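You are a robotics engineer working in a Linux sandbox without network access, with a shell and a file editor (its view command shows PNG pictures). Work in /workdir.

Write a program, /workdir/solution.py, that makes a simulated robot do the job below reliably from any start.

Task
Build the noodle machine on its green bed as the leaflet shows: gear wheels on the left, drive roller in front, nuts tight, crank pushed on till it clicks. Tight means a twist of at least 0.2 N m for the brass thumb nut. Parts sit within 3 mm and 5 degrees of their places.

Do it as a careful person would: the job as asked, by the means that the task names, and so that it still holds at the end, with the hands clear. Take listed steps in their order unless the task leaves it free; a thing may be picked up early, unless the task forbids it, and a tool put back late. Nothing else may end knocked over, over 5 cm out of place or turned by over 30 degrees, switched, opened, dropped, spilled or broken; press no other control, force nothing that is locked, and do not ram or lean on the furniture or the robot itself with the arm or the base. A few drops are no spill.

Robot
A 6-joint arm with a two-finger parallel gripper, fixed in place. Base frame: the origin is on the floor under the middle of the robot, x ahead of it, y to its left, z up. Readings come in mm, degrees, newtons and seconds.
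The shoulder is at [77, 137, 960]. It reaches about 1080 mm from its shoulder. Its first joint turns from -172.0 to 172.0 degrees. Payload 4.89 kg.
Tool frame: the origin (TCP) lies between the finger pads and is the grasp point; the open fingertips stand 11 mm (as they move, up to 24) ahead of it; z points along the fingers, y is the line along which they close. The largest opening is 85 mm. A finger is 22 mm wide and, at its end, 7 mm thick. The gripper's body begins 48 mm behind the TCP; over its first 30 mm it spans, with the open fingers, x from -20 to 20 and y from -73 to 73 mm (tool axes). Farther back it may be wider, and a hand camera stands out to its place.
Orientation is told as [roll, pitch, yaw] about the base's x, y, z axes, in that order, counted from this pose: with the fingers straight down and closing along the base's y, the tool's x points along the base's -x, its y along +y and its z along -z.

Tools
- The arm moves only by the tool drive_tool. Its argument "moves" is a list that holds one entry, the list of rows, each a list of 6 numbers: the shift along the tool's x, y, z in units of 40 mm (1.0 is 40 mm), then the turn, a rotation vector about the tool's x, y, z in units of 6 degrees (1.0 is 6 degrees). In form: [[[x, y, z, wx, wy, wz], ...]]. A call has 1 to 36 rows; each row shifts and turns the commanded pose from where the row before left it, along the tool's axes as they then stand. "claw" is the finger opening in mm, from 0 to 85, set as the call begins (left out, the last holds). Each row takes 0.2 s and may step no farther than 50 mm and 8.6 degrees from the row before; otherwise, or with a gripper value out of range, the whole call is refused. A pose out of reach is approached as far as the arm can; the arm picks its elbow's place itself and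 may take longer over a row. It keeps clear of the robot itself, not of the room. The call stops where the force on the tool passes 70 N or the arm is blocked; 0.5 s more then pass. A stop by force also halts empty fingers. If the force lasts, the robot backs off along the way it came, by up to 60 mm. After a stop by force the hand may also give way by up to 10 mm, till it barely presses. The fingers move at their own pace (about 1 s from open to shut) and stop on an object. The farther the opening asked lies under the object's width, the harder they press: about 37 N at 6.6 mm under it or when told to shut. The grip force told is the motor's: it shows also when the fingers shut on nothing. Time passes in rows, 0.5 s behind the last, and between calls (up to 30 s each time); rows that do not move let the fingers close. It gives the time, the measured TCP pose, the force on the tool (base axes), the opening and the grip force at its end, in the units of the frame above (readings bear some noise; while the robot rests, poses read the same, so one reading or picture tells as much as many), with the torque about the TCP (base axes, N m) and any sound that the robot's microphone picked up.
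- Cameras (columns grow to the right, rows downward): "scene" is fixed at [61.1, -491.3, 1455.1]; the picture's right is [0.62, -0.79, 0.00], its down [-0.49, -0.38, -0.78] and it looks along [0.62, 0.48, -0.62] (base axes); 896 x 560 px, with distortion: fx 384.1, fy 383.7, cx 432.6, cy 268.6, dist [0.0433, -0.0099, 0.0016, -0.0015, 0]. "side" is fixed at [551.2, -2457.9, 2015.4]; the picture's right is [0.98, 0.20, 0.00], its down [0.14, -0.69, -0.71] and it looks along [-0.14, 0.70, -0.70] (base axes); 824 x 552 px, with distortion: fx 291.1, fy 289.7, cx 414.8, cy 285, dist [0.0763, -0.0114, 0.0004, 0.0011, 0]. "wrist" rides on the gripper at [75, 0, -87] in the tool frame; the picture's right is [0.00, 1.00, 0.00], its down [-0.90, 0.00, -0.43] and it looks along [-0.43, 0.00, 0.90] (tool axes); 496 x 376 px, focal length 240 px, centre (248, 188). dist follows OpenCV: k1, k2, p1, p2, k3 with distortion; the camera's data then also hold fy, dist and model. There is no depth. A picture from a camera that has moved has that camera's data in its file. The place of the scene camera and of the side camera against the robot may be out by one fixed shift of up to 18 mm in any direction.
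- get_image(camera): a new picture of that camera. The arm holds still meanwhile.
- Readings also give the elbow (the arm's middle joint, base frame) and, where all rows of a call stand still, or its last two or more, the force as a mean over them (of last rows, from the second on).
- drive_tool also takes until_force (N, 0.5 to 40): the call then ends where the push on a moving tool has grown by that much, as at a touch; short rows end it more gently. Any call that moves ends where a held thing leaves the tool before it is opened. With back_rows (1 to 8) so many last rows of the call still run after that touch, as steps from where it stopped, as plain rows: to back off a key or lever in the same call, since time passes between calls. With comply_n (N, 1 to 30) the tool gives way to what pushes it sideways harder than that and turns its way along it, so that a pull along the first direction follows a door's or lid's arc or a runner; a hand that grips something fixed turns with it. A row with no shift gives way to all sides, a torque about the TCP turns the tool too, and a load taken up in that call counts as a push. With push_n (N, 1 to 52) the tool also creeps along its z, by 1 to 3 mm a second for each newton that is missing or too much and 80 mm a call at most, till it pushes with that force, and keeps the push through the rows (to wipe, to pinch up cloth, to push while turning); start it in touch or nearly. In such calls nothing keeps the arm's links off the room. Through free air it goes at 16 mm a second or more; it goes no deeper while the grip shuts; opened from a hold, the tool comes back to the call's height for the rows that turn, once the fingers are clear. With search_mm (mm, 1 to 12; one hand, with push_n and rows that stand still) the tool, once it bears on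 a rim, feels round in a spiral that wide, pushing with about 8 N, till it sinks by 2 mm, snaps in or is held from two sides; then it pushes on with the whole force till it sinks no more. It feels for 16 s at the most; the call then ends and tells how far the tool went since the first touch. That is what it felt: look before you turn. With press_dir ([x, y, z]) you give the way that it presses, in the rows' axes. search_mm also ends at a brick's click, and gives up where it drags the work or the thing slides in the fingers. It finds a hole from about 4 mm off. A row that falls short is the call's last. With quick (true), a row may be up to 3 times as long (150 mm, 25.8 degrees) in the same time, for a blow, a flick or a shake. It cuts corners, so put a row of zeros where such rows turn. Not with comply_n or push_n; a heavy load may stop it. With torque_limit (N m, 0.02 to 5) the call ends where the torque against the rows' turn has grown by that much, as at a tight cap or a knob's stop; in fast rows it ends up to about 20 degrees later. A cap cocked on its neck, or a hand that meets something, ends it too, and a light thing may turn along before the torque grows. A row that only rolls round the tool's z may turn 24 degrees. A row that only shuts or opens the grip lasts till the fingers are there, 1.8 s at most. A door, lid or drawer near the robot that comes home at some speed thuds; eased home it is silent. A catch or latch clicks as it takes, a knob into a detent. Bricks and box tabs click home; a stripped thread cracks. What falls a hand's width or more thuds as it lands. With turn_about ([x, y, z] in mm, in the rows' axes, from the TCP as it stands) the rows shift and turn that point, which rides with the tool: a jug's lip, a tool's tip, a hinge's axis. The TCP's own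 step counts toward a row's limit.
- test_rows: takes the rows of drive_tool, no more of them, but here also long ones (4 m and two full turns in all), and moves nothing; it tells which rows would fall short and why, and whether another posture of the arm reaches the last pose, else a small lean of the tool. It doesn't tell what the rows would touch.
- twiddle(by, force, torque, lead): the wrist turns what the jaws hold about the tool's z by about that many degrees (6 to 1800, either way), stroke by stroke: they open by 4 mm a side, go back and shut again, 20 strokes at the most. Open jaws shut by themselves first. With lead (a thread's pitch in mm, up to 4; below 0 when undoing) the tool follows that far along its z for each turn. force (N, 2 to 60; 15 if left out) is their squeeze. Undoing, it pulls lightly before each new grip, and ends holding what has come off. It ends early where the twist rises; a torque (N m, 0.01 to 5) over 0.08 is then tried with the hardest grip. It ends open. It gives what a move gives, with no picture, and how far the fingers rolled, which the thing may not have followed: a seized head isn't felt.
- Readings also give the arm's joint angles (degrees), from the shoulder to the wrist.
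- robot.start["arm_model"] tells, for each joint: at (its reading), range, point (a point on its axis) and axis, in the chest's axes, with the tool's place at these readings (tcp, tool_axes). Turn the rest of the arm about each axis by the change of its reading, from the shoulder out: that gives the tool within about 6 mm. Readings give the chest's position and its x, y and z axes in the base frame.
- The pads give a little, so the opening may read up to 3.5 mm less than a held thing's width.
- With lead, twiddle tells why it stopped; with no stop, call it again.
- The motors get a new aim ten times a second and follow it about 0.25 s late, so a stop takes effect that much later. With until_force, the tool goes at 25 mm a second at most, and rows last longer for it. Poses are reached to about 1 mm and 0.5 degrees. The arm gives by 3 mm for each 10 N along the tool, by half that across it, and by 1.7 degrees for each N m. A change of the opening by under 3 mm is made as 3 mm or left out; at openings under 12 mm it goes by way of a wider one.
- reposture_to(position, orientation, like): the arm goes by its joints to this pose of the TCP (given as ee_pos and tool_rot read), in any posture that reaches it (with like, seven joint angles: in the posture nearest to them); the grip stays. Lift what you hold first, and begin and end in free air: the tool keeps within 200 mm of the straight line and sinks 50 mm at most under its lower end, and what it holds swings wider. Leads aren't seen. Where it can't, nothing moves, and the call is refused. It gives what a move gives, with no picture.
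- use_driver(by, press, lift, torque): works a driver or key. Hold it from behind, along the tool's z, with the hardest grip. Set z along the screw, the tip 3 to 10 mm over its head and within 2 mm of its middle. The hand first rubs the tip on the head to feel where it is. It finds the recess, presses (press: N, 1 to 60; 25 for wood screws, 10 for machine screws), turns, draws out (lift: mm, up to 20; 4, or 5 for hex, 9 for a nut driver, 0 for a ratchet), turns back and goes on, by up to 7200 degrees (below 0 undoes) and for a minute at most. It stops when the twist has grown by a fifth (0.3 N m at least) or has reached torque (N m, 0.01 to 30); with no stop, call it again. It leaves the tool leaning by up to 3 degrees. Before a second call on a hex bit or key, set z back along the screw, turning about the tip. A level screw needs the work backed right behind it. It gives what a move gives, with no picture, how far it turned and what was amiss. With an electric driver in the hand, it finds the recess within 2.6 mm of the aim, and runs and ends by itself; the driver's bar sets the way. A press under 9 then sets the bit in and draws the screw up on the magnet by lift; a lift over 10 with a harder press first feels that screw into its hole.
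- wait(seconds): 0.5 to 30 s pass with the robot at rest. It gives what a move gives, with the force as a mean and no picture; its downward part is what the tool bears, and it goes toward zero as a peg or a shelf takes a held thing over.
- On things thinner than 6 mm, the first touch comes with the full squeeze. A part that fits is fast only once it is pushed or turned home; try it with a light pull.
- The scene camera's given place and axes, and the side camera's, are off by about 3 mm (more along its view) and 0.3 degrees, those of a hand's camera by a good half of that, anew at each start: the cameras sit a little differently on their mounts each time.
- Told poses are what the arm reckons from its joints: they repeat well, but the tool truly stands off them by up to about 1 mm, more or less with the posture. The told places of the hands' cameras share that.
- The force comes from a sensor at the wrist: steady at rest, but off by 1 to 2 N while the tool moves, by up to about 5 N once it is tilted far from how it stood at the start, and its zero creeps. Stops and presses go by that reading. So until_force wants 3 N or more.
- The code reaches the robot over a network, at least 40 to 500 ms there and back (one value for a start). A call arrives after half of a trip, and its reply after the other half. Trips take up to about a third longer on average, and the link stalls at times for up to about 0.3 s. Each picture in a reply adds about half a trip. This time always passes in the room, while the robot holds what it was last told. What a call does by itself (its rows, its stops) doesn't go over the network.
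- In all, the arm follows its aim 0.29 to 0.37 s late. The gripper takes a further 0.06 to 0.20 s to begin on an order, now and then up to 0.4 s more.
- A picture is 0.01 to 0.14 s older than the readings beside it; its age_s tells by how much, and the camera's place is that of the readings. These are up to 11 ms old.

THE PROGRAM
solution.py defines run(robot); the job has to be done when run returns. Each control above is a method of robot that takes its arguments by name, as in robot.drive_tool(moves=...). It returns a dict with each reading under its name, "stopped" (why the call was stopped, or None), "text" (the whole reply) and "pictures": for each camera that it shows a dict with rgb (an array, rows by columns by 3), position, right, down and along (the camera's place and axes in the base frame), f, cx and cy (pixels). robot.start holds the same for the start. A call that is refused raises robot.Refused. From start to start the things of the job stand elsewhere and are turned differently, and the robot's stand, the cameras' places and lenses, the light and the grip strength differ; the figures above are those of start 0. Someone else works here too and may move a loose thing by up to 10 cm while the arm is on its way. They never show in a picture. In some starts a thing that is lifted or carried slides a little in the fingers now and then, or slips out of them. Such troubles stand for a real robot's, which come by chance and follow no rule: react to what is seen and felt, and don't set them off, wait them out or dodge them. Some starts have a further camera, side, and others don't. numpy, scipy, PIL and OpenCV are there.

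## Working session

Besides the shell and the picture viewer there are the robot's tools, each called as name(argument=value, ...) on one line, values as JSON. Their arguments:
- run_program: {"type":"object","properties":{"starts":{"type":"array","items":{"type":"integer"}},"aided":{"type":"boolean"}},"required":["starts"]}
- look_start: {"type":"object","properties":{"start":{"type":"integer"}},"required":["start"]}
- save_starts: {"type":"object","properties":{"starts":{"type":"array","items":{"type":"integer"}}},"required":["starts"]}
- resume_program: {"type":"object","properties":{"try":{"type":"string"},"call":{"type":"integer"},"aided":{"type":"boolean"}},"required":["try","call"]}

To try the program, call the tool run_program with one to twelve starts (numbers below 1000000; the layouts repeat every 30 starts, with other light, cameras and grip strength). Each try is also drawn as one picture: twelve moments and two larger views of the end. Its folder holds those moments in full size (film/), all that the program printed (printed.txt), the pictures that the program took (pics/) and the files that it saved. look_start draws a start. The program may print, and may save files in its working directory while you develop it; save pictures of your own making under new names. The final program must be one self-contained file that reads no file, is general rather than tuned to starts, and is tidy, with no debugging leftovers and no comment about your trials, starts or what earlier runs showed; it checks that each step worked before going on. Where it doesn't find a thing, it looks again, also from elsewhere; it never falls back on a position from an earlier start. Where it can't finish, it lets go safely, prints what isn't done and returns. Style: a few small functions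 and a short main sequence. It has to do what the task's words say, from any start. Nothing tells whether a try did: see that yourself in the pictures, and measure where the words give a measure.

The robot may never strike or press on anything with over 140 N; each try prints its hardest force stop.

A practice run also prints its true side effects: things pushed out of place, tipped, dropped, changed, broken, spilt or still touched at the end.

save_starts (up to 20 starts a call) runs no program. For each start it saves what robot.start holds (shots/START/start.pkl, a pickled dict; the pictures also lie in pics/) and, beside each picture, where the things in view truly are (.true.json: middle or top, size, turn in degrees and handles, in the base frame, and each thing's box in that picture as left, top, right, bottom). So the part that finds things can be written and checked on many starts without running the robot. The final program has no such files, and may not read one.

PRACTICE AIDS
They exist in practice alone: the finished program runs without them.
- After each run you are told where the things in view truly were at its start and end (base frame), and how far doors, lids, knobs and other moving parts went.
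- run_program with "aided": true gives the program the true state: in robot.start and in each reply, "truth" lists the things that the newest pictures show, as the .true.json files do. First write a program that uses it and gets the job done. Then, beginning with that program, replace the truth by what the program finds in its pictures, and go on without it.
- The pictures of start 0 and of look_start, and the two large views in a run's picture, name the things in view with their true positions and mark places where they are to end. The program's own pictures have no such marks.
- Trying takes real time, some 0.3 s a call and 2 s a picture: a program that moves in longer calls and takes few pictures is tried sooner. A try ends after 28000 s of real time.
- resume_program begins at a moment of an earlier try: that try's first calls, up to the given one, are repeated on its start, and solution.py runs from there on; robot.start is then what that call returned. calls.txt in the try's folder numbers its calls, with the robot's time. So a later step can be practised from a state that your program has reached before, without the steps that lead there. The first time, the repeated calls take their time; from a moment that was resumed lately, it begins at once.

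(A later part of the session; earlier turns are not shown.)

```bash
cd /workdir && cat src/f_bench.py; cat d41.py
```

```text
# ---------------------------------------------------------------- the bench

SURVEY = [(230, -90), (0, -90), (-230, -90), (-260, 110), (-260, 290), (0, 150), (230, 130)]
SURE = 0.48


def hand(tool, width, load=None):
    """The placed shapes of the hand and of its load."""
    return [(jaws_shape(round(width)), tool), (WRIST, tool)] + ([(load.shape, tool @ load.pose)] if load else [])


class Bench:
    """What stands where on the table, and how the hand gets round it."""

    def __init__(self, arm):
        self.arm, self.white = arm, None
        self.bed = self.leaflet = self.rack = None
        self.loose, self.built = [], []
        self.held, self.last_seen = None, {}
        self.spots, self.shunned, self.vain = [], [], []
        self.stances = itertools.cycle([(370, 0), (330, 40), (330, -40), (290, 0)])

    def things(self, but=()):
        return [thing for thing in (self.bed, self.leaflet, self.rack, *self.loose, *self.built)
                if thing and thing not in but]

    def room(self, pieces, but=()):
        """How near placed shapes come to the table and the things on it."""
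        gaps = [apply(pose, shape.cloud)[:, 2].min() - TABLE + 4 for shape, pose in pieces]
        return min(gaps + [gap(piece, (thing.shape, thing.pose)) for piece in pieces for thing in self.things(but)])

    def clearance(self, tool, width, but=(), load=None):
        """How near the arm, the hand and its load come to things; below 0 if the pose can't be taken."""
        joints = self.arm.kinematics.solve(tool)
        if joints is None:
            return -100.0
        links = self.arm.kinematics.links(joints)
        gaps = [links[:, 2].min() - TABLE - 60]
        gaps += [thing.shape.distance(apply(inv(thing.pose), links), 90) for thing in self.things(self.loose)]
        return min(min(gaps) - LINK, self.room(hand(tool, width, load), but))

    def crossing(self, goal, bulge):
        """Poses that lead from the hand to a goal, on a level curve that bulges to one side."""
        kinematics, start = self.arm.kinematics, self.arm.aim
        a, b, way = self.arm.joints, kinematics.solve(goal), goal[:3, 3] - start[:3, 3]
        if b is None:
            raise Trouble("a place is out of reach")
        count = int(max((norm(way[:2]) + 2 * abs(bulge)) / 34, np.abs(b - a).sum() / 12)) + 1
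        poses = []
        for share in np.arange(1, count) / count:
            poses.append(kinematics.forward(a + share * (b - a))[0])
            poses[-1][:3, 3] = start[:3, 3] + share * way + bulge * np.sin(np.pi * share) * unit(np.cross(EZ, way))
            poses[-1][2, 3] = min(start[2, 3], goal[2, 3])
        return [start, *poses, goal]

    def safe_height(self, pose, width):
        """How high the tool has to be at a place to clear all things, also parts that were not seen there."""
        lowest = min(apply(place, shape.cloud)[:, 2].min() for shape, place in hand(pose, width, self.held))
        best = -np.inf, 0
        for rise in max(0, TABLE + 66 - lowest) + np.arange(0, 300, 12):
            room = self.clearance(shift(z=rise) @ pose, width, load=self.held)
            if room > best[0] + 1:
                best = room, rise
            if room > 14:
                break
        return pose[2, 3] + best[1]

    def route(self, goal, bulge, width):
        """The least clearance on a way to a goal that goes no higher than it has to, and that way."""
        poses = self.crossing(goal, bulge)
        heights = np.array([self.safe_height(pose, width) for pose in poses])
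        heights = np.minimum(np.maximum.accumulate(heights), np.maximum.accumulate(heights[::-1])[::-1])
        inner = np.r_[0, heights[1:-1], 0]
        heights = np.max([heights, np.roll(inner, 1), np.roll(inner, -1)], axis=0)
        poses = [shift(z=height - pose[2, 3]) @ pose for height, pose in zip(heights, poses)]
        return min(self.clearance(pose, width, load=self.held) for pose in poses[1:]), poses

    def travel(self, goal, **options):
        """Takes the hand over everything to a goal."""
        best = 0.0, None
        for bulge in (0, 80, -80, 160, -160):
            best = max(best, self.route(goal, bulge, options.get("claw", self.arm.width)), key=lambda route: route[0])
            if best[0] > 10:
                break
        if best[0] < 12 or bulge: debug("travel", best[0], bulge, best[1] and np.array([p[2, 3] for p in best[1]]).round())
        if best[1] is None:
            raise Trouble("there is no free way to a place")
        corners = [self.arm.aim, *best[1], goal]
        self.arm.follow([pose for a, b in zip(corners, corners[1:]) if norm(between(a, b)) > 0.05
                         for pose in waypoints(a, b, 38)], **options)

    def viewpoint(self, target, distance, yaw=None):
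        """A free pose of the tool from which the camera sees a point from above."""
        bearing = self.arm.kinematics.bearing(target)
        for far, lean, more, swing in itertools.product((0, 80), (0, 10, 20, 30, 40), (0, 40), (0, -30, 30)):
            tool = turn(z=(bearing if yaw is None else yaw) + swing) @ turn(y=-lean) @ DOWN
            tool = shift(*target - apply(tool @ MOUNT, (0, -0.12 * distance, distance + far + more))) @ tool
            if self.clearance(tool, 85) > 15:
                return tool
        raise Trouble("there is no free view of a place")

    def look_at(self, target, distance, yaw=None):
        self.travel(self.viewpoint(np.array(target, float), distance, yaw), claw=85)
        return self.arm.look()

    def screened(self, views, but=()):
        """The views, told which known things may hide others in them."""
        for view in views:
            view.things[1:] = [(thing.shape, thing.pose) for thing in self.things(but)]
        return views

    def find_bed(self):
        """Looks over the table from high up, in several directions if need be, and then closely at the bed."""
        for bearing in (0, -35, 35, -70, 70):
            self.travel(turn(z=bearing) @ shift(540, 0, 1200) @ DOWN, claw=85)
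            view = self.arm.look()
            self.white = table_colour([view])
            sure, pose, *_ = surest(search([view], [apply(turn(z=bearing), (620, 0, 0))], [BED], self.white, 420))
            if sure > 0.55:
                self.bed = Thing(BED, pose if pose[:2, 1] @ pose[:2, 3] > 0 else pose @ turn(z=180))
                if self.calibrate():
                    return
        raise Trouble("the green bed is not to be seen")

    def calibrate(self):
        """Looks at the bed from several sides, to learn its pose and how the camera sits; tells whether it did."""
        bed, pads = self.bed.pose, pads_shape()
        views = [self.look_at(apply(bed, (0, 0, 45)), 270, heading(bed[:3, 1]) + swing)
                 for swing in (90, 30, -30, -90)]
        bare = [copy.copy(view) for view in views]
        for view in bare:
            view.things = []

        def place(values):
            for view, twin in zip(views, bare):
                view.pose = twin.pose = view.told @ nudge(values[:6])
                yield view, BED.shape, bed @ nudge(values[6:])
                yield twin, pads, view.tool

        values, share, _ = settle(place, (2, 2, 2, 0.2, 0.2, 0.2, 8, 8, 1, 0.01, 0.01, 5), (8, 6, 4, 3, 2, 1.5, 1.5))
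        if share < 0.5:
            return False
        self.arm.correction, self.bed.pose = nudge(values[:6]), bed @ nudge(values[6:])
        self.white = table_colour(views)
        debug("cal", values[:6], share, self.bed.pose[:3, 3], heading(self.bed.pose[:3, 1]), self.white, self.arm.bias)
        return True

    def missing(self):
        """The kinds of part of which not all are accounted for."""
        known = [thing.kind for thing in (*self.loose, *self.built, self.held) if thing]
        return [kind for kind in KIT if known.count(kind) < kind.count]

    def at_hand(self, kind):
        return [thing for thing in self.loose if thing.kind is kind]

    def forget(self, thing):
        self.loose.remove(thing)
        self.last_seen[thing.kind] = thing.pose[:3, 3]

    def find_leaflet(self, views):
        guesses = [self.bed.pose @ shift(x, y, -14) for x in range(-20, 200, 12) for y in (240, 256, 272)]
        sure, pose = surest(locate(views, LEAFLET, guess, self.white, reaches=(6, 3, 1.5)) for guess in guesses)
        debug("leaflet", sure, (inv(self.bed.pose) @ pose)[:3, 3])
        if sure > 0.3:
            self.leaflet = Thing(LEAFLET, pose)

    def find_rack(self, views, spots):
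        """Finds the rack by a comb in it, and with it the rollers and combs in their slots."""
        findings = []
        for _, comb, _ in search(views, spots, [COMB], self.white)[:3]:
            for (_, y, z), yaw in itertools.product(RACK_SLOTS[:2], (0, 180)):
                pose = comb @ turn(z=yaw) @ shift(0, -y, -z)
                group = [Thing(RACK, pose), *(Thing(kind, pose @ shift(0, y, z)) for kind, y, z in RACK_SLOTS)]
                near = sorted(views, key=lambda view: norm(view.pose[:3, 3] - pose[:3, 3]))[:3]
                move, sure = fit(near, group)
                findings.append((sure, [Thing(thing.kind, move @ thing.pose) for thing in group]))
        sure, group = surest(findings)
        debug("rack", np.sort([f[0] for f in findings]))
        if sure > 0.42:
            self.rack = group[0]
            self.loose += group[1:]

    def take_stock(self, views, findings):
        """Adds the findings of missing parts that bear a closer fit, and that rest clear of other things."""
        for sure, pose, kind in findings:
            least = SURE * kind.clarity
            if sure > 0.7 * least and kind in self.missing() and self.is_clear(kind, pose):
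                sigmas = UPRIGHT if lies_plain(kind, pose) else ASKEW
                closer = [locate(self.screened(views), kind, guess, self.white, sigmas, (2, 1.5, 1.5))
                          for guess in around(pose, 3) + rivals(kind, pose)]
                sure, pose = surest(finding for finding in closer if self.can_rest(kind, finding[1]))
                debug("found", kind.name, sure, *([pose[:3, 3], heading(pose[:3, 0]), pose[2, :3]] if sure else []))
                if sure > least:
                    self.loose.append(Thing(kind, pose))
                    if self.spots: snap(views[0], self.loose[-1:])

    def is_clear(self, kind, pose):
        """Whether a part is clear of other things; the rack's shape has no slots, so at their height it is left out."""
        return self.room([(kind.shape, pose)], [self.rack] if pose[2, 3] > TABLE + 26 else []) > -3

    def hover(self, kind, pose):
        """How far a part is off the table and the things on it."""
        return min(apply(pose, kind.shape.cloud)[:, 2].min() - TABLE, self.room([(kind.shape, pose)]))

    def can_rest(self, kind, pose):
        return self.is_clear(kind, pose) and self.hover(kind, pose) < 4

    def is_double(self, views, kind, pose):
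        """Whether a finding only shows a known part of its kind once more, at another depth."""
        spots, eyes = apply(pose, kind.spots), [view.pose[:3, 3] for view in views]
        return any(np.mean([thing.shape.hides(apply(inv(thing.pose), 2 * spots - eye), apply(inv(thing.pose), eye), -5)
                            for eye in eyes]) > 0.5 for thing in self.things() if thing.kind is kind)

    def fallen(self, views, spots, kind, radius):
        """Findings of a part that may lie any way, the likeliest first."""
        findings = search_fallen(self.screened(views), spots, kind, self.white, radius,
                                 lambda pose: self.hover(kind, pose))
        return [(sure, pose, kind) for sure, pose in findings
                if sure > 0.3 * kind.clarity and self.can_rest(kind, pose) and not self.is_double(views, kind, pose)]

    def hunt(self, views, spots, kind):
        """Looks in the views for missing parts; those of a kind may have fallen, so they get a closer look."""
        others = [other for other in self.missing() if other is not kind]
        self.take_stock(views, search(self.screened(views), spots, others, self.white))
        looked = []
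        for sure, pose, _ in self.fallen(views, spots, kind, 200) if kind in self.missing() else ():
            middle = apply(pose, kind.shape.middle)
            if len(looked) < 2 and kind in self.missing() and all(norm(middle - spot) > 45 for spot in looked + self.vain):
                debug("closer", kind.name, sure, middle, pose[2, :3])
                looked.append(middle)
                close = self.look_from_sides(middle, 150 + 1.2 * kind.shape.radius)
                self.take_stock(close, self.fallen(close, [middle] * 3, kind, 40)[:5])
        self.vain = looked + self.vain[:3] if kind in self.missing() else []

    def survey(self, kind=None):
        """Looks over the whole table for all that is not accounted for, each time from other sides."""
        distance, swing = next(self.stances)
        spots = [apply(self.bed.pose, (x, y, 0)) for x, y in SURVEY]
        views = self.screened([self.look_at(spot, distance, self.arm.kinematics.bearing(spot) + swing)
                               for spot in spots])
        if not self.leaflet:
            self.find_leaflet(views)
        if not self.rack:
            self.find_rack(views, spots)
        self.hunt(views, spots, kind)
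        self.spots = self.spots or [(a.pose[:2, 3] + b.pose[:2, 3]) / 2
                                    for a, b in itertools.combinations_with_replacement(self.loose, 2)]

    def look_from_sides(self, spot, distance, swing=0):
        return [self.look_at(spot, distance, self.arm.kinematics.bearing(spot) + swing + side) for side in (-60, 0, 60)]

    def look_round(self, spot, kind):
        """Looks round a spot for parts that have left their places or have come to lie there."""
        spot, (distance, swing) = np.r_[spot[:2], TABLE + 10], next(self.stances)
        views = self.look_from_sides(spot, distance, swing / 2)
        for view in views:
            self.update(view, 450)
        self.hunt(views, [spot] * 3, kind)

    def racked(self):
        """The parts that lie in the slots of the rack."""
        slots = [(kind, self.rack.pose @ shift(0, y, z)) for kind, y, z in RACK_SLOTS] if self.rack else []
        return [thing for thing in self.loose
                if any(kind is thing.kind and norm(between(slot, thing.pose)[:3]) < 2.5 for kind, slot in slots)]

    def update(self, view, reach=330):
        """Checks the loose things that show in a view; those that have gone are forgotten."""
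        racked = self.racked()
        if racked and view.shows(np.array([thing.pose[:3, 3] + 20 * EZ for thing in racked])).any():
            move, sure = fit(self.screened([view]), [self.rack, *racked], (2, 2, .5, .01, .01, 1))
            debug("rack", sure, between(self.rack.pose, move @ self.rack.pose))
            for thing in (self.rack, *racked) if sure > 0.4 else ():
                thing.pose = move @ thing.pose
        for thing in list(self.loose):
            self.screened([view], [thing])
            near = norm(thing.pose[:3, 3] - view.pose[:3, 3]) < reach
            if near and view.shows(apply(thing.pose, thing.shape.cloud)).mean() > 0.75:
                sigmas = (0.3, 0.3, 0.2, 0.01, 0.01, 0.2) if thing in racked else (3, 3, 0.3, 0.01, 0.01, 3)
                sure, pose = likeliest(lambda guess: locate([view], thing.kind, guess, self.white, sigmas, (3, 2, 1.5)),
                                       thing.pose, [] if thing in racked else rivals(thing.kind, thing.pose))
                debug("  see", thing.kind.name, sure, between(thing.pose, pose)[[0, 1, 2, 5]])
                if sure > SURE - 0.15:
                    thing.pose = pose
                elif thing not in racked:
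                    self.forget(thing)
        snap(view, self.loose)

    def open_spots(self):
        """Clear spots on the table between the places of the kit's parts, the roomiest first."""
        taken = np.vstack([apply(thing.pose, thing.shape.cloud)[:, :2] for thing in self.things() + self.shunned])
        spots = []
        for room, spot in best_first((norm(taken - spot, axis=1).min(), spot) for spot in self.spots):
            if room > 22 and all(norm(spot - other) > 20 for other in spots):
                spots.append(spot)
        return spots[:30]

    def free_places(self, kind, rest):
        """Poses in which a part could be left: in the rack, on its rails (a comb rights itself there), or at rest."""
        slots = [self.rack.pose @ shift(0, y, z) for same, y, z in RACK_SLOTS if same is kind and self.rack]
        if kind is COMB:
            slots += [self.rack.pose @ shift(0, y, 47.5) @ turn(x=tilt) for y in (-18, -60, 20) for tilt in (54, -54)]
        if slots:
            return [place for slot in slots for place in either_way(slot) if self.is_clear(kind, place)]
        rest = shift(*-apply(rest, kind.shape.middle) * (1, 1, 0)) @ rest
        places = [shift(*spot, TABLE) @ turn(z=yaw) @ rest for spot in self.open_spots() for yaw in range(0, 360, 30)]
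        return (place for place in places if self.room([(kind.shape, shift(z=8) @ place)]) > 8)
from d34 import *
T=[]
for name,call in [a.split(':') for a in sys.argv[1:]]:
    r,c,kind,p,s=[x for x in cases('029_start'+name) if x[1]==int(call)][0]
    b=state(r,s); d,P=pics(r); log=open(d+'/log.txt',errors='ignore').read()
    job=[j for j in JOBS if j.kind is kind][0]; b.loose.remove(b.choose(job,b.at_hand(kind))[0])
    ks=[k for k in sorted(P) if k>c and not re.search(rf'\[{k}\] inspect',log)][:3]; views=[view_at(r,k,b) for k in ks]
    F=b.fallen(views,[p]*3,kind,200); o=[]
    for sure,pose,_ in F:
        if all(norm(pose[:3,3]-q[:3,3])>20 for _,q in o): o.append((sure,pose))
    print(r,kind.name,[(round(float(s),2),q[:3,3].round(),q[2,:3].round(1)) for s,q in o[:3]])
    for v in views:
        im=draw(v,[(kind.shape,q) for s,q in o[:1]],scale=2,rad=12,full=True)[200:600,250:750]; T.append(cv2.resize(im,None,fx=.8,fy=.8,interpolation=cv2.INTER_AREA))
cv2.imwrite('v/a.png',np.vstack([np.hstack(T[k:k+3]) for k in range(0,len(T),3)]))
```

```bash
cd /workdir && cat src/h_work.py
```

```text
# ---------------------------------------------------------------- handling

IN_HAND = (3, 0.6, 3, 2, 4, 1.5)
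SLIPS = [(0, 6, 0), (0, 12, 0), (8, 0, 0), (-8, 0, 0), (0, 0, 10), (0, 0, -10), (0, 3, 22), (0, 3, -22)]
FREE = (2, 2, 2, 2, 2, 2)
TIGHT, PITCH = 0.35, 1.25


class Fitter(Bench):
    """Takes parts from the table and sets them into the machine."""

    def __init__(self, arm):
        super().__init__(arm)
        self.missed, self.least_room = [], 1

    def fall(self, job, seat, tool, width, but=()):
        """How far above its seat a part has to be let go for the fingers to have room, or None."""
        for height in np.arange(job.stop, job.fall + 0.1, 0.5):
            if all(self.clearance(self.bed.pose @ job.before(seat, height) @ tool, opening, but) > 0.3
                   for opening in (width + 4, width)):
                return height
        return None

    def grip_room(self, thing, grip):
        """The clearance that the hand has on its way to a grip."""
        tool = thing.pose @ grip.start
        if tool[2, 2] > -0.45 or self.arm.kinematics.solve(shift(z=50) @ tool) is None:
            return -100.0
        return min(self.clearance(tool @ shift(z=-back), grip.opening, [thing]) + back / 20 for back in (0, 40))

    def choose(self, job, things):
        """The part, the grip and the seat that leave the hand the most room, or None."""
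        best = np.inf, None
        for grip, thing in itertools.product(job.grips, things):
            cost = grip.cost + 3 * self.missed.count(grip)
            room = self.grip_room(thing, grip) if cost < best[0] else -100
            cost += 1.5 * max(5 - room, 0)
            for seat in job.seats if room > self.least_room and cost < best[0] else ():
                fall = self.fall(job, seat, grip.tool, grip.width, [thing])
                ends = [self.arm.kinematics.solve(pose) for pose in (
                    thing.pose @ grip.start, self.bed.pose @ shift(z=130 - seat[2, 3] / 2) @ seat @ grip.tool)]
                if fall is not None and ends[1] is not None:
                    twist = max(abs(ends[0][5]), abs(ends[1][5]), 90) - 90
                    snug = 3 - self.clearance(self.bed.pose @ job.before(seat, fall) @ grip.tool, grip.width + 4)
                    total = cost + (fall - job.stop) / 5 + twist / 40 + max(snug, 0) / 2
                    best = min(best, (total, (thing, grip, seat)), key=lambda option: option[0])
        if best[1]: debug("choose", best[0], best[1][1].cost, best[1][1].width, best[1][1].tool[:3, 3], best[1][1].tool[:3, 2])
        return best[1]

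    def sight(self, thing, grip):
        """Looks at a part from close over its grip, to see whether it is still there and just where."""
        tool = thing.pose @ grip.start
        for back in (110, 150, 190):
            if self.clearance(tool @ shift(z=-back), 85) > 16:
                self.travel(tool @ shift(z=-back), claw=85)
                view = self.arm.look()
                break
        else:
            view = self.look_at(thing.pose[:3, 3], 260)
        self.update(view)
        if thing not in self.loose:
            raise Trouble(f"the {thing.kind.name} is not where it was")

    def check_hold(self, view):
        """Measures how the part lies in the fingers, also where it has slid or swung in them."""
        def attempt(guess):
            move, sure = fit([view], [Thing(self.held.kind, guess)], IN_HAND, (8, 5, 3, 2, 1.5), view.tool)
            return sure, move @ guess

        if self.held.shape.gleaming:
            return
        self.screened([view])
        pads = shift(z=fingertip(self.arm.width) - 7)
        slips = [view.tool @ pads @ shift(x, 0, z) @ turn(y=swing) @ inv(pads) @ self.held.pose
                 for x, z, swing in SLIPS]
        sure, pose = likeliest(attempt, view.tool @ self.held.pose, slips)
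        debug("hold", sure, between(np.eye(4), inv(view.tool) @ pose @ inv(self.held.pose)), self.arm.width, self.arm.force)
        if sure < 0.33:
            raise Trouble(f"the {self.held.kind.name} does not show clearly in the fingers")
        snap(view, [Thing(self.held.kind, pose)])
        self.held.pose = inv(view.tool) @ pose

    def check_machine(self, view):
        """Measures where the machine stands, as seen from this posture of the arm."""
        machine = [self.bed, *self.built]
        self.screened([view])
        if self.held:
            view.things.append((self.held.shape, view.tool @ self.held.pose))
        move, sure = fit([view], machine, (0.6, 0.6, 0.4, 0.01, 0.01, 0.2), (3, 2, 1.5))
        debug("machine", sure, between(self.bed.pose, move @ self.bed.pose))
        for thing in machine if sure > 0.3 else ():
            thing.pose = move @ thing.pose
        snap(view, machine)

    def pick(self, thing, grip):
        """Takes hold of a part and lifts it a little."""
        arm, tool = self.arm, thing.pose @ grip.start
        self.travel(tool @ shift(z=-35), claw=grip.opening)
        reached = arm.sink(tool, (0, 0), 2.5)
        if reached:
            arm.claw(0)
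        debug("gripped", arm.width, arm.force, between(tool, arm.pose))
        if not (reached and max(1, grip.width - 3.5) < arm.width < grip.width + 2):
            self.missed.append(grip)
            self.forget(thing)
            self.let_go(grip.opening - 4)
            raise Trouble(f"the fingers did not close on the {thing.kind.name}")
        self.loose.remove(thing)
        self.held = Thing(thing.kind, shift(*between(arm.pose, tool)[:3] * (1, 0, 1)) @ inv(grip.tool))
        arm.grasp = arm.width
        arm.move(shift(z=15) @ tool, 6)
        self.check_hold(arm.look())

    def aim_at(self, job, seat, distance):
        """The pose of the tool that has the held part a distance before a seat."""
        return self.bed.pose @ job.before(seat, distance) @ inv(self.held.pose)

    def bring(self, job, seat):
        """Carries the part to just before where it enters the machine, and sets it there by sight."""
        self.travel(self.aim_at(job, seat, job.entry + 13))
        view = self.arm.look()
        self.check_hold(view)
        self.check_machine(view)
        self.arm.align(self.aim_at(job, seat, job.entry + 3), self.held.pose[2, 3])

    def insert(self, job, seat, width):
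        """Takes the part in as far as the fingers have room; where it catches, the hand feels for the way."""
        arm, way = self.arm, -self.bed.pose[:3, :3] @ job.out
        for _ in range(3):
            self.bring(job, seat)
            fall = self.fall(job, seat, inv(self.held.pose), width)
            debug("fall", fall, between(self.aim_at(job, seat, job.entry + 3), arm.pose))
            if fall is None:
                raise Trouble(f"the {job.kind.name} has slid too far in the fingers")
            depth, slack = (fall, 1.5) if fall > job.stop else (fall - 1.5, 4)
            goal = self.aim_at(job, seat, depth)
            if arm.sink(goal, (8, 4), slack):
                debug("lowered", arm.short_of(goal, way), arm.force, bool(arm.reply["stopped"]))
                return
            arm.press(way, 8, search_mm=3)
            left = arm.short_of(goal, way)
            debug("searched", left, between(goal, arm.pose), arm.reply["stopped"])
            if left < slack or arm.sink(shift(*way * left) @ arm.aim, (8, 4), slack):
                return
            out = -way * (job.entry + 8 - depth - arm.short_of(goal, way))
            arm.move(shift(*out) @ arm.aim, 10)
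        raise Trouble(f"the {job.kind.name} does not go in")

    def let_go(self, width):
        """Opens the fingers a little and draws them back."""
        arm = self.arm
        arm.claw(max(width + 4, 12))
        self.held = None
        arm.move(arm.aim @ shift(z=-40), 12)

    def inspect(self, job, seat):
        """Looks where a part was let go, from a second side if it is not clearly in its seat."""
        views, yaw = [], heading(-self.arm.aim[:3, 0])
        if job.kind is CRANK:
            seat, yaw = SHAFT @ turn(x=-90), heading(self.bed.pose[:3, 1])
        for swing in (0, 70):
            views.append(self.look_at(apply(self.bed.pose @ seat, (0, 0, 0)), 230, yaw + swing))
            self.check_machine(views[-1])
            guesses = [guess for height in np.arange(job.stop, min(job.entry, 14) + 1, 3.5)
                       for guess in around(self.bed.pose @ job.before(seat, height), 4)]
            if job.kind is CRANK:
                guesses = [self.bed.pose @ SHAFT @ shift(x) @ turn(x=roll) for x in (1, 5) for roll in range(0, 360, 6)]
            findings = [locate(self.screened(views), job.kind, guess, self.white, FREE, (5, 3, 2, 1.5))
                        for guess in guesses]
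            sure, pose = surest((sure + 0.08 * (self.misfit(job, pose) < 1), pose) for sure, pose in findings)
            debug("inspect", job.name, sure, self.misfit(job, pose), between(self.bed.pose @ seat, pose))
            snap(views[-1], [Thing(job.kind, pose)])
            if sure > 0.5 and self.misfit(job, pose) < 0.8:
                break
        if sure > 0.36:
            self.loose.append(Thing(job.kind, pose))

    def misfit(self, job, pose):
        """How far a part is from where it slides to by itself; 1 is the most that counts as in place."""
        errors = []
        for seat in job.seats:
            target, axis = self.bed.pose @ job.before(seat, job.stop), job.kind.axis
            angle = norm(between(target, pose)[3:]) if axis is None else np.degrees(norm((target - pose)[:3, axis]))
            errors.append(max(norm(between(target, pose)[:3]) / job.play, angle / 4))
        return min(errors)

    def set_in(self, job):
        """Takes a part for a job, sets it into the machine and looks how it lies there."""
        things = self.at_hand(job.kind)
        things = [thing for thing in things if self.on_bed(thing.pose)] or things
        plan = self.choose(job, things)
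        if plan:
            self.sight(*plan[:2])
            plan = self.choose(job, plan[:1])
        if not plan:
            return self.turn_over(things[0])
        thing, grip, seat = plan
        self.pick(thing, grip)
        self.arm.heard = ""
        self.insert(job, seat, grip.width)
        if job.kind is CRANK and "snap" not in self.arm.heard:
            self.push_on()
        self.let_go(grip.width)
        self.inspect(job, seat)

    def on_bed(self, pose):
        return np.all(np.abs(apply(inv(self.bed.pose), pose[:3, 3])[:2]) < (100, 82))

    def screw_down(self, job, nut):
        """Turns a nut that sits on its post till it is down and the twist has twice risen to tight."""
        arm, seat, height, stops = self.arm, self.bed.pose @ job.seats[0], job.stop, 0
        yaw = turn(z=arm.kinematics.bearing(seat[:3, 3]))
        self.travel(level(seat) @ shift(z=height + 35) @ yaw @ NUT_GRIPS[0].tool, claw=36)
        for _ in range(8):
            arm.align(level(seat) @ shift(z=height + 0.5) @ turn(z=heading(-arm.pose[:3, 0])) @ NUT_GRIPS[0].tool)
            tight = arm.twiddle(by=900, force=15, torque=TIGHT, lead=PITCH)
            view = self.screened([arm.look()], [nut])
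            sure, nut.pose = surest(locate(view, NUT, shift(z=z) @ seat, self.white, (0.5, 0.5, 2, 0.01, 0.01, 0.01))
                                    for z in (0, 3, 6, 9))
            height = max(0, nut.pose[2, 3] - seat[2, 3])
            debug("nut", height, sure)
            stops = stops + 1 if tight else 0
            if stops > 1 and height < 3.5 or sure < 0.25:
                break
        arm.move(shift(z=40) @ arm.aim, 12)
        if stops < 2 or height > 3.5:
            self.loose.remove(nut)
            raise Trouble(f"the {job.name} does not screw down")

    def push_on(self):
        """Pushes the held crank on; where it does not click, a light lift tells whether it is on the shaft at all."""
        arm, out = self.arm, self.bed.pose[:3, 0]
        arm.press(-out, 20)
        arm.touch(shift(*out * 1.5) @ arm.aim, 30)
        rest = arm.aim
        if "snap" not in arm.heard:
            on_shaft = arm.touch(shift(*out + 4 * EZ) @ rest, 5, (5, 0))
            arm.move(rest if on_shaft else shift(*out * 25) @ rest, 10)
            if not on_shaft:
                raise Trouble("the crank has missed its shaft")

    def push_home(self):
        """Pushes on the crank's hub with the shut fingers till it clicks."""
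        arm, way = self.arm, -self.bed.pose[:3, 0]
        tool = self.bed.pose @ SHAFT @ shift(26 + 11, 0, -6) @ turn(z=180) @ DOWN @ shift(z=-fingertip(0))
        self.travel(shift(*-way * 25) @ tool, claw=0)
        arm.touch(shift(*way * 3) @ tool, 8)
        for force in (20, 35, 50):
            if "snap" not in arm.heard:
                arm.press(way, force)
        debug("pushed", arm.heard, arm.short_of(tool, way))
        arm.move(shift(*-way * 25) @ tool, 10)
        if "snap" not in arm.heard:
            raise Trouble("the crank does not click")

    def free_place(self, kind, rest, tool, width):
        """A place at which a part that is held in some way can be left at rest, and taken on from; or None."""
        onward = onward_grips(kind, rest)
        for place in self.free_places(kind, rest) if kind is COMB or is_steep(rest @ tool) else ():
            if (place @ tool)[2, 2] < -0.6 and all(
                    self.clearance(place @ tool @ shift(z=-back), width) > 2 + back / 8 for back in (0, 40)):
                if kind is COMB or any(self.grip_room(Thing(kind, place), grip) > 3 for grip in onward):
                    return place
        return None

    def put_down(self, rests):
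        """Sets the held part down gently, out of the way, in the first of the rests that there is room for."""
        arm, kind = self.arm, self.held.kind
        places = (self.free_place(kind, rest, inv(self.held.pose), arm.width + 8) for rest in rests)
        place = next((place for place in places if place is not None), None)
        if place is None:
            raise Trouble(f"there is no place to put the {kind.name} down")
        self.travel(shift(z=30) @ place @ inv(self.held.pose))
        with contextlib.suppress(Trouble):
            self.check_hold(arm.look())
        tool = place @ inv(self.held.pose)
        arm.align(shift(z=25) @ tool)
        arm.touch(shift(z=-3) @ tool, 4, (0, 12))
        debug("put down", place[:3, 3], place[2, :3], between(tool, arm.pose))
        self.let_go(arm.width + 4)

    def regrip(self, thing):
        """A grip by which a part can be put down as near to upright as may be, or None."""
        rooms = [(self.grip_room(thing, grip), grip) for grip in GRIPS[thing.kind]]
        merits = [(min(room, 4) - 3 * self.missed.count(grip), grip) for room, grip in rooms if room > self.least_room]
        cleared = copy.copy(self)
        cleared.loose = [other for other in self.loose if other is not thing]
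        for rest in thing.kind.ways:
            options = [(merit - 6 * max((thing.pose @ grip.start)[2, 2], (rest @ grip.tool)[2, 2]), grip)
                       for merit, grip in merits if thing.kind is COMB or is_steep(rest @ grip.tool)]
            for _, grip in best_first(options)[:4]:
                if cleared.free_place(thing.kind, rest, grip.tool, grip.width + 8) is not None:
                    return grip
        return None

    def turn_over(self, thing):
        """Lays a part that offers no grip for its job down in a better way, or else clears a neighbour away."""
        gaps = [(-gap((thing.shape, thing.pose), (other.shape, other.pose), 50), other)
                for other in self.loose if other not in (thing, *self.racked())]
        for part in [thing] + [other for nearness, other in best_first(gaps)[:2] if nearness > -50]:
            self.shunned = [] if part is thing else [part]
            grip = self.regrip(part)
            debug("turn over", part.kind.name, part.pose[:3, 3], part.pose[2, :3], grip and grip.width)
            if grip:
                self.sight(part, grip)
                self.pick(part, grip)
                return self.put_down(part.kind.ways)
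        self.forget(thing)
        self.least_room = max(self.least_room - 2.5, -4)
        raise Trouble(f"there is no free grip on the {thing.kind.name}")

    def recover(self, job):
        """Empties the hand and finds out where the parts lie now: near the hand, else on the whole table."""
        if self.arm.grasp:
            self.put_down(self.held.kind.ways)
        self.held, spot = None, self.last_seen.pop(job.kind, self.arm.pose[:3, 3])
        if job.kind in self.missing() and self.on_bed(shift(*spot)):
            self.inspect(job, job.seats[0])
        if not self.placed(job):
            self.look_round(spot, job.kind)
        if job.kind in self.missing() and not self.placed(job):
            self.survey(job.kind)
        if not self.at_hand(job.kind):
            raise Trouble(f"a {job.kind.name} is not to be found")

    def complete(self, job):
        """Does a step of the leaflet, again if need be, till its part is seen in place."""
        self.missed, self.shunned, self.least_room = [], [], 1
        reason = f"the {job.name} does not stay in its place"
        for attempt in range(12):
            try:
                if attempt or not self.at_hand(job.kind):
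                    self.recover(job)
                if not self.placed(job):
                    self.set_in(job)
                for thing in self.placed(job)[:1]:
                    if job.kind is NUT:
                        self.screw_down(job, thing)
                    if job.kind is CRANK and "snap" not in self.arm.heard:
                        self.push_home()
                    self.loose.remove(thing)
                    self.built.append(thing)
                    return
            except Trouble as trouble:
                debug("TROUBLE", job.name, trouble, self.arm.pose[:3, 3], self.arm.width)
                reason = trouble
        raise Trouble(reason)

    def placed(self, job):
        return [thing for thing in self.at_hand(job.kind) if self.misfit(job, thing.pose) < 1]

    def withdraw(self):
        """Puts down what the hand still holds, and takes the open hand up and out of the way."""
        with contextlib.suppress(Trouble):
            if self.arm.grasp:
                self.put_down(self.held.kind.ways)
        with contextlib.suppress(Trouble):
            if self.arm.grasp:
                self.arm.touch(shift(z=TABLE - self.arm.aim[2, 3]) @ self.arm.aim, 4)
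                self.let_go(self.arm.width)
            self.held = None
            if self.bed:
                self.travel(self.viewpoint(self.bed.pose[:3, 3], 400), claw=85)


def run(robot):
    fitter, jobs = Fitter(Arm(robot)), list(JOBS)
    try:
        fitter.find_bed()
        fitter.survey()
        while jobs:
            fitter.complete(jobs[0])
            del jobs[0]
    except Trouble as trouble:
        print(f"Stopped, as {trouble}. Not done: {', '.join(job.name for job in jobs)}.")
    fitter.withdraw()
```

```bash
cd /workdir && cat src/a_head.py src/g_jobs.py src/z_main.py; cat final.py exp_drop2.py exp_full.py build.sh
```

```text
"""Builds the noodle machine on its green bed, in the order of the leaflet.

Parts are found by fitting their edge models to pictures of the hand camera.
Lengths are in mm, angles in degrees, and poses are 4 x 4 matrices. The machine
frame stands on the middle of the bed's top: x to the right, y to the back, z up.
"""
import contextlib
import copy
import functools
import itertools

import cv2
import numpy as np
from numpy.linalg import inv, norm
from scipy.spatial import ConvexHull
from scipy.spatial.transform import Rotation

EX, EY, EZ = np.eye(3)


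class Trouble(Exception):
    """A step did not work out."""


# ---------------------------------------------------------------- poses

def shift(x=0.0, y=0.0, z=0.0):
    pose = np.eye(4)
    pose[:3, 3] = x, y, z
    return pose


def turn(x=0.0, y=0.0, z=0.0):
    pose = np.eye(4)
    pose[:3, :3] = cv2.Rodrigues(np.radians([x, y, z]))[0]
    return pose


def nudge(step):
    """The pose made of a shift (step[:3]) and a rotation vector (step[3:])."""
    return shift(*step[:3]) @ turn(*step[3:])


def between(a, b):
    """The step from pose a to pose b, in a's axes."""
    rel = inv(a) @ b
    return np.r_[rel[:3, 3], Rotation.from_matrix(rel[:3, :3]).as_rotvec(degrees=True)]


def apply(pose, points):
    return np.asarray(points, float) @ pose[:3, :3].T + pose[:3, 3]


def heading(vector):
    return np.degrees(np.arctan2(vector[1], vector[0]))


def unit(vectors):
    return vectors / np.maximum(norm(vectors, axis=-1, keepdims=True), 1e-9)


def either_way(pose):
    return [pose, pose @ turn(z=180)]


DOWN = turn(y=180)



# ---------------------------------------------------------------- the leaflet's steps

class Grip:
    """A pose of the tool in a part's frame, with the fingertips depth beyond a point.

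    The less usual a grip is, the more it costs. With a tilt, the hand comes in rolled by that
    much more, and the part swings into line as the fingers close.
    """

    def __init__(self, point, width, yaw, lean=0, roll=0, cost=0.0, spare=10, depth=0, tilt=0):
        self.width, self.opening = width, min(width + spare, 85)
        self.tool, self.start = (shift(*point) @ turn(z=yaw) @ turn(x=angle) @ turn(y=-lean) @ DOWN
                                 @ shift(z=depth - fingertip(width)) for angle in (roll, roll + tilt))
        self.cost = cost + abs(lean) / 15 + abs(tilt) / 6


def across(z, width, offsets=(0,), leans=(0,), cost=0.0, spare=10):
    """Grips across a long part."""
    return [Grip((x, 0, z), width, yaw, lean, cost=cost + abs(x) / 10, spare=spare)
            for x, yaw, lean in itertools.product(offsets, (0, 180), leans)]


def by_wall(side, distance, z, offsets, leans, cost=0.0, slope=0.0, depth=0, tilts=(0,)):
    """Grips on the wall of a vessel that faces a side, and on the wall opposite."""
    return [Grip(apply(turn(z=side + half), (x, -distance, z)), 3, side + half + 90 - 90 * hand, lean, hand * slope,
                 cost + abs(x) / 10, 13, depth, hand * tilt)
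            for half, x, hand, lean, tilt in itertools.product((0, 180), offsets, (1, -1), leans, tilts)]


def all_round(axis, width, points):
    """Grips that close along y, z or any level axis, from every side: for turning a part over."""
    ways = {"y": [(0, 0), (180, 0)], "z": [(0, 90), (0, -90)], "any": [(yaw, 0) for yaw in range(0, 360, 30)]}[axis]
    return [Grip(point, width, yaw, lean, roll) for point, (yaw, roll), lean
            in itertools.product(points, ways, range(0, 360, 15))]


def block_pinches(height):
    return all_round("y", 20, [(0, 0, height / 2)]) + all_round("z", height, [(0, 0, height / 2)])


class Job:
    """A part's way into the machine.

    The seats are poses of the part that all count as its place, and it comes to them against
    the direction out. It is guided from entry before its seat on, and slides freely till stop
    before it. Where the fingers have no room, it may be let go up to fall before its seat.
    It counts as in place within play of where it slides to.
    """

    def __init__(self, name, kind, seats, grips, entry, fall=0.0, stop=0.0, out=EZ, play=3.0):
        self.name, self.kind, self.seats, self.out = name, kind, seats, out
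        self.entry, self.fall, self.stop, self.play = entry, fall, stop, play
        self.grips = sorted(grips, key=lambda grip: grip.cost)

    def before(self, seat, distance):
        return shift(*self.out * distance) @ seat


def post_jobs(kind, z, grips, fall=0.0):
    return [Job(f"{name} {kind.name}", kind, either_way(shift(side * POST_X, 0, z) @ turn(z=90)), grips,
                POST_TOP - z, fall) for name, side in (("left", -1), ("right", 1))]


def roller_job(name, kind, y, z, radius, tilt):
    grips = [Grip((x, 0, 0), 2 * radius, yaw, cost=(7 - depth) / 2 + abs(x) / 4 + abs(roll) / 6, depth=depth, tilt=roll)
             for depth, x, yaw, roll in itertools.product((7, 4.5), (0, -30, 30), (0, 180), (0, -18, 18, -34, 34))]
    return Job(f"{name} {kind.name}", kind, [shift(0, y, z) @ turn(x=tilt)], grips, 11, 1.5, play=4.0)


def comb_job(name, y):
    return Job(f"{name} noodle comb", COMB, either_way(shift(0, y, 44)), across(0.5, 6, spare=8), 11, 18)


def nut_job(name, i, j):
    seats = [shift(i * POST_X, j * POST_Y, 109) @ turn(z=yaw) for yaw in range(0, 360, 90)]
    return Job(f"{name} thumb nut", NUT, seats, NUT_GRIPS, 14, 8, 8)


def block_grips(height):
    return across(height - 22, 20, (0, -10, 10, -20, 20), (0, -15, 15, -30))


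SHAFT = shift(79.5, -18.5, 89)
PAN_GRIPS = by_wall(0, 68, 10.5, (0, -15, 15), (0, -10)) + by_wall(90, 52.5, 7, (0, -15, 15), (0, 15, -15, 30), 1)
BAR_GRIPS = (across(3, 20, (0, -10, 10, -20, 20), (0, -15, 15, -30))
             + [Grip((0, 0, 15 + abs(lean) / 6), 8, yaw, lean, cost=4.5)
                for yaw in (0, 90, 180, 270) for lean in (0, 12, -12)])
HOPPER_GRIPS = (across(26, 55, (0, -25, 25), range(0, 51, 10), spare=14)
                + by_wall(90, 52.3, 34, (0,), range(-45, 46, 9), 2, depth=8)
                + by_wall(0, 23.3, 33, (0, -25, 25), range(0, 41, 10), 2, 21.5, 7.5, (0, 7, 14)))
NUT_GRIPS = [Grip((0, 0, 2.5), 25, yaw) for yaw in range(0, 360, 30)]
CRANK_GRIPS = [Grip((22, 30, -4 * side), 8, side * yaw, lean, 90 - 90 * side, cost=2 * (yaw < 0))
               for side, yaw, lean in itertools.product((1, -1), (90, -90), (0, -15, 15, -30, 30))]
PINCHES = {CHEEK: block_pinches(55), BLOCK: block_pinches(40),
           BAR: all_round("y", 20, [(0, 0, 7)]) + all_round("z", 14, [(-22, 0, 7), (22, 0, 7)]),
           NUT: all_round("any", 25, [(0, 0, 10)]),
           COMB: all_round("z", 29, [(x, y, -4) for x in (0, -38, 38) for y in (-2, 2)])}

JOBS = [Job("flour pan", PAN, either_way(shift()), PAN_GRIPS, 7, play=2.0),
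        *post_jobs(CHEEK, 0, block_grips(55)),
        roller_job("back", GROOVED, 13.5, 49, 12.5, 0), roller_job("front", GROOVED, -13.5, 49, 12.5, 50),
        comb_job("back", 31), comb_job("front", -31),
        *post_jobs(BLOCK, 55, block_grips(40)),
        roller_job("back", SMOOTH, 18.5, 89, 17.5, 0), roller_job("front", DRIVE, -18.5, 89, 17.5, 45),
        *post_jobs(BAR, 95, BAR_GRIPS, 12),
        nut_job("back left", -1, 1), nut_job("front right", 1, -1),
        nut_job("back right", 1, 1), nut_job("front left", -1, -1),
        Job("dough hopper", HOPPER, either_way(shift(z=109)), HOPPER_GRIPS, 11, play=4.0),
        Job("crank", CRANK, [SHAFT @ turn(x=roll) for roll in (15, 30, 45, 135, 150, 165)], CRANK_GRIPS,
            16, 6, 0, EX)]
GRIPS = {job.kind: job.grips + PINCHES.get(job.kind, []) for job in JOBS}


def is_steep(tool):
    """Whether the fingers point down and close about level, as they must on the table."""
    return tool[2, 2] < -0.6 and abs(tool[2, 1]) < 0.45


def onward_grips(kind, rest):
    """The grips by which a part at rest can be taken to the machine, or turned nearer to upright."""
    better = list(itertools.takewhile(lambda way: abs(way[2, 3] - rest[2, 3]) + abs(way[2, 2] - rest[2, 2]) > 0.01,
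                                      kind.ways))
    grips = [grip for grip in GRIPS[kind] if is_steep(rest @ grip.tool)]
    turning = [grip for grip in grips if any(is_steep(way @ grip.tool) for way in better)]
    return (turning or grips)[:12]


import sys, os, pickle, json, time, traceback
np.set_printoptions(suppress=True,precision=2,linewidth=200)
LOG=None; CALLS=[0]; SN=[0]
def debug(*a):
    print(f'[{CALLS[0]}]',*[np.round(x,2) if isinstance(x,(float,np.ndarray,np.floating)) else x for x in a], file=LOG or sys.stdout, flush=True)
def snap(view,things):
    if LOG is None: return
    im=cv2.resize((255*(view.rgb[:,:,::-1].clip(0,255)/255)**0.75).astype(np.uint8),None,fx=2,fy=2,interpolation=cv2.INTER_CUBIC)
    for t in things:
        p,px,n=view.outline(t.shape,t.pose); o,c=view.find_edges(px,n,1.5)
        for q,oo,cc in zip(px,o,c):
            cv2.circle(im,tuple(int(v) for v in ((q+0.5)*32-8)),12,(0,255,0) if cc>0.4 and abs(oo)<0.8 else (0,0,255),-1,cv2.LINE_AA,4)
    SN[0]+=1; cv2.imwrite(f's{CALLS[0]:03d}_{SN[0]:03d}.jpg',im[::-1,::-1])
class Counted:
    def __init__(self,robot): self.r=robot; self.start=robot.start; self.Refused=robot.Refused
    def __getattr__(self,n):
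        f=getattr(self.r,n)
        def g(**k):
            CALLS[0]+=1; r=f(**k)
            with open('replies.txt','a') as o: print(f'[{CALLS[0]}]',n,{a:b for a,b in k.items() if a!='moves'},len(k.get('moves',[[]])[0]),r['text'].replace('\n',' | '),file=o)
            return r
        return g
KINDS={k.name:k for k in KIT+[BED,RACK,LEAFLET]}
def save(b):
    P=lambda t:t and (t.kind.name,t.pose)
    pickle.dump(dict(start={k:v for k,v in b.start.items() if k!='pictures'},arm=(b.arm.correction,b.arm.bias,b.arm.aim),white=b.white,one=[P(t) for t in (b.bed,b.leaflet,b.rack,b.held)],loose=[P(t) for t in b.loose],built=[P(t) for t in b.built],calls=CALLS[0]),open(f'state{CALLS[0]}.pkl','wb'))
    debug('SAVED')
def restore(robot,f):
    d=pickle.load(open(f,'rb')); now=robot.start; robot.start=d['start']; arm=Arm(robot); b=Fitter(arm); b.start=d['start']
    arm.correction,arm.bias,arm.aim=d['arm']
    if 'ee_pos' in now:
        arm.read(now); assert norm(between(arm.aim,arm.pose))<3,'replay differs'
    else: arm.pose=arm.aim; arm.width=85; arm.joints=arm.kinematics.solve(arm.aim)
    T=lambda p:p and Thing(KINDS[p[0]],p[1])
    b.white=d['white']; b.bed,b.leaflet,b.rack,b.held=map(T,d['one']); b.loose=list(map(T,d['loose'])); b.built=list(map(T,d['built'])); CALLS[0]=d['calls']
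    return b
plain_run=run
def run(robot):
    global LOG
    LOG=open('log.txt','w'); fresh='arm_model' in robot.start and robot.start.get('t',0)<0.1; robot=Counted(robot); t0=time.time()
    try:
        exec(EXP,dict(globals(),robot=robot,fresh=fresh))
    except Exception:
        traceback.print_exc(file=LOG); print(traceback.format_exc()[-300:])
    print('real',round(time.time()-t0))
# builds the final solution.py: all sources but z_main, without debug and snap calls
import ast,glob,re,sys
src=''.join(open(f).read() for f in sorted(glob.glob('/workdir/src/*.py')) if 'z_main' not in f)
isdbg=lambda n:isinstance(n,ast.Expr) and isinstance(n.value,ast.Call) and getattr(n.value.func,'id','') in('debug','snap')
kill=set()
for n in ast.walk(ast.parse(src)):
    if isdbg(n) or isinstance(n,ast.If) and not n.orelse and all(map(isdbg,n.body)): kill|=set(range(n.lineno,n.end_lineno+1))
out='\n'.join(l for i,l in enumerate(src.split('\n'),1) if i not in kill)
out=re.sub(r'\n+(# -{20})',r'\n\n\n\1',out).rstrip('\n')+'\n'
assert 'debug' not in out and 'snap(' not in out
compile(out,'x','exec'); open(sys.argv[1] if sys.argv[1:] else '/workdir/solution.py','w').write(out)
print(len(out.split('\n')),'lines; long:',[i for i,l in enumerate(out.split('\n'),1) if len(l)>120])
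class Dropper(Fitter):
    def bring(b,job,seat):
        if job in b.drops:
            b.drops.remove(job); goal=b.aim_at(job,seat,job.entry+13); arm=b.arm
            route=max((b.route(goal,x,arm.width) for x in (0,80,-80)),key=lambda r:min(r[0],10))[1]; corners=[arm.aim,*route]
            way=[p for a,c in zip(corners,corners[1:]) if b.far(a,c) for p in b.wp(a,c,38)]
            k=min(b.rng.integers(5,11),len(way)-2); arm.follow(way[:k]); w=arm.width; arm.grasp=0.0
            arm.drive(way[k:k+2],claw=min(85,w+14)); arm.claw(0)
            b.dbg('DROPPED',job.name,(arm.pose@b.held.pose)[:3,3],arm.width,'on bed' if b.on_bed(arm.pose@b.held.pose) else '')
            raise b.T('a part has slipped out of the fingers')
        b.base.bring(b,job,seat)
b=Dropper(Arm(robot)); b.start=robot.start; b.base=Fitter; b.T=Trouble; b.dbg=debug; b.wp=waypoints; b.far=lambda a,c:norm(between(a,c))>0.05
b.find_bed(); b.survey(); save(b)
b.rng=np.random.default_rng(int(abs(b.arm.correction[0,3])*1e6))
b.drops=[JOBS[i] for i in b.rng.choice(19,6,replace=False)]; debug('NOTE drops',[j.name for j in JOBS if j in b.drops])
try:
    for job in JOBS:
        debug('=====',job.name); b.complete(job); save(b)
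    debug('ALL DONE'); print('ALL DONE')
except Trouble as t: debug('GAVE UP',t); print('GAVE UP',job.name,t)
b.withdraw()
class Logged(Fitter):
    def complete(b,job):
        if job is b.first: b.save(b)
        b.dbg('=====',job.name); b.base.complete(b,job); b.save(b)
b=Logged(Arm(robot)); b.start=robot.start; b.base=Fitter; b.dbg=debug; b.save=save; b.first=JOBS[0]
b.find_bed(); b.survey()
try:
    for job in JOBS: b.complete(job)
    debug('ALL DONE'); print('ALL DONE')
finally: b.withdraw()
#!/bin/bash
cd /workdir; cat src/*.py > solution.py; python3 -c "print('\nEXP='+repr(open('exp.py').read()))" >> solution.py; python3 -c "import solution"
```

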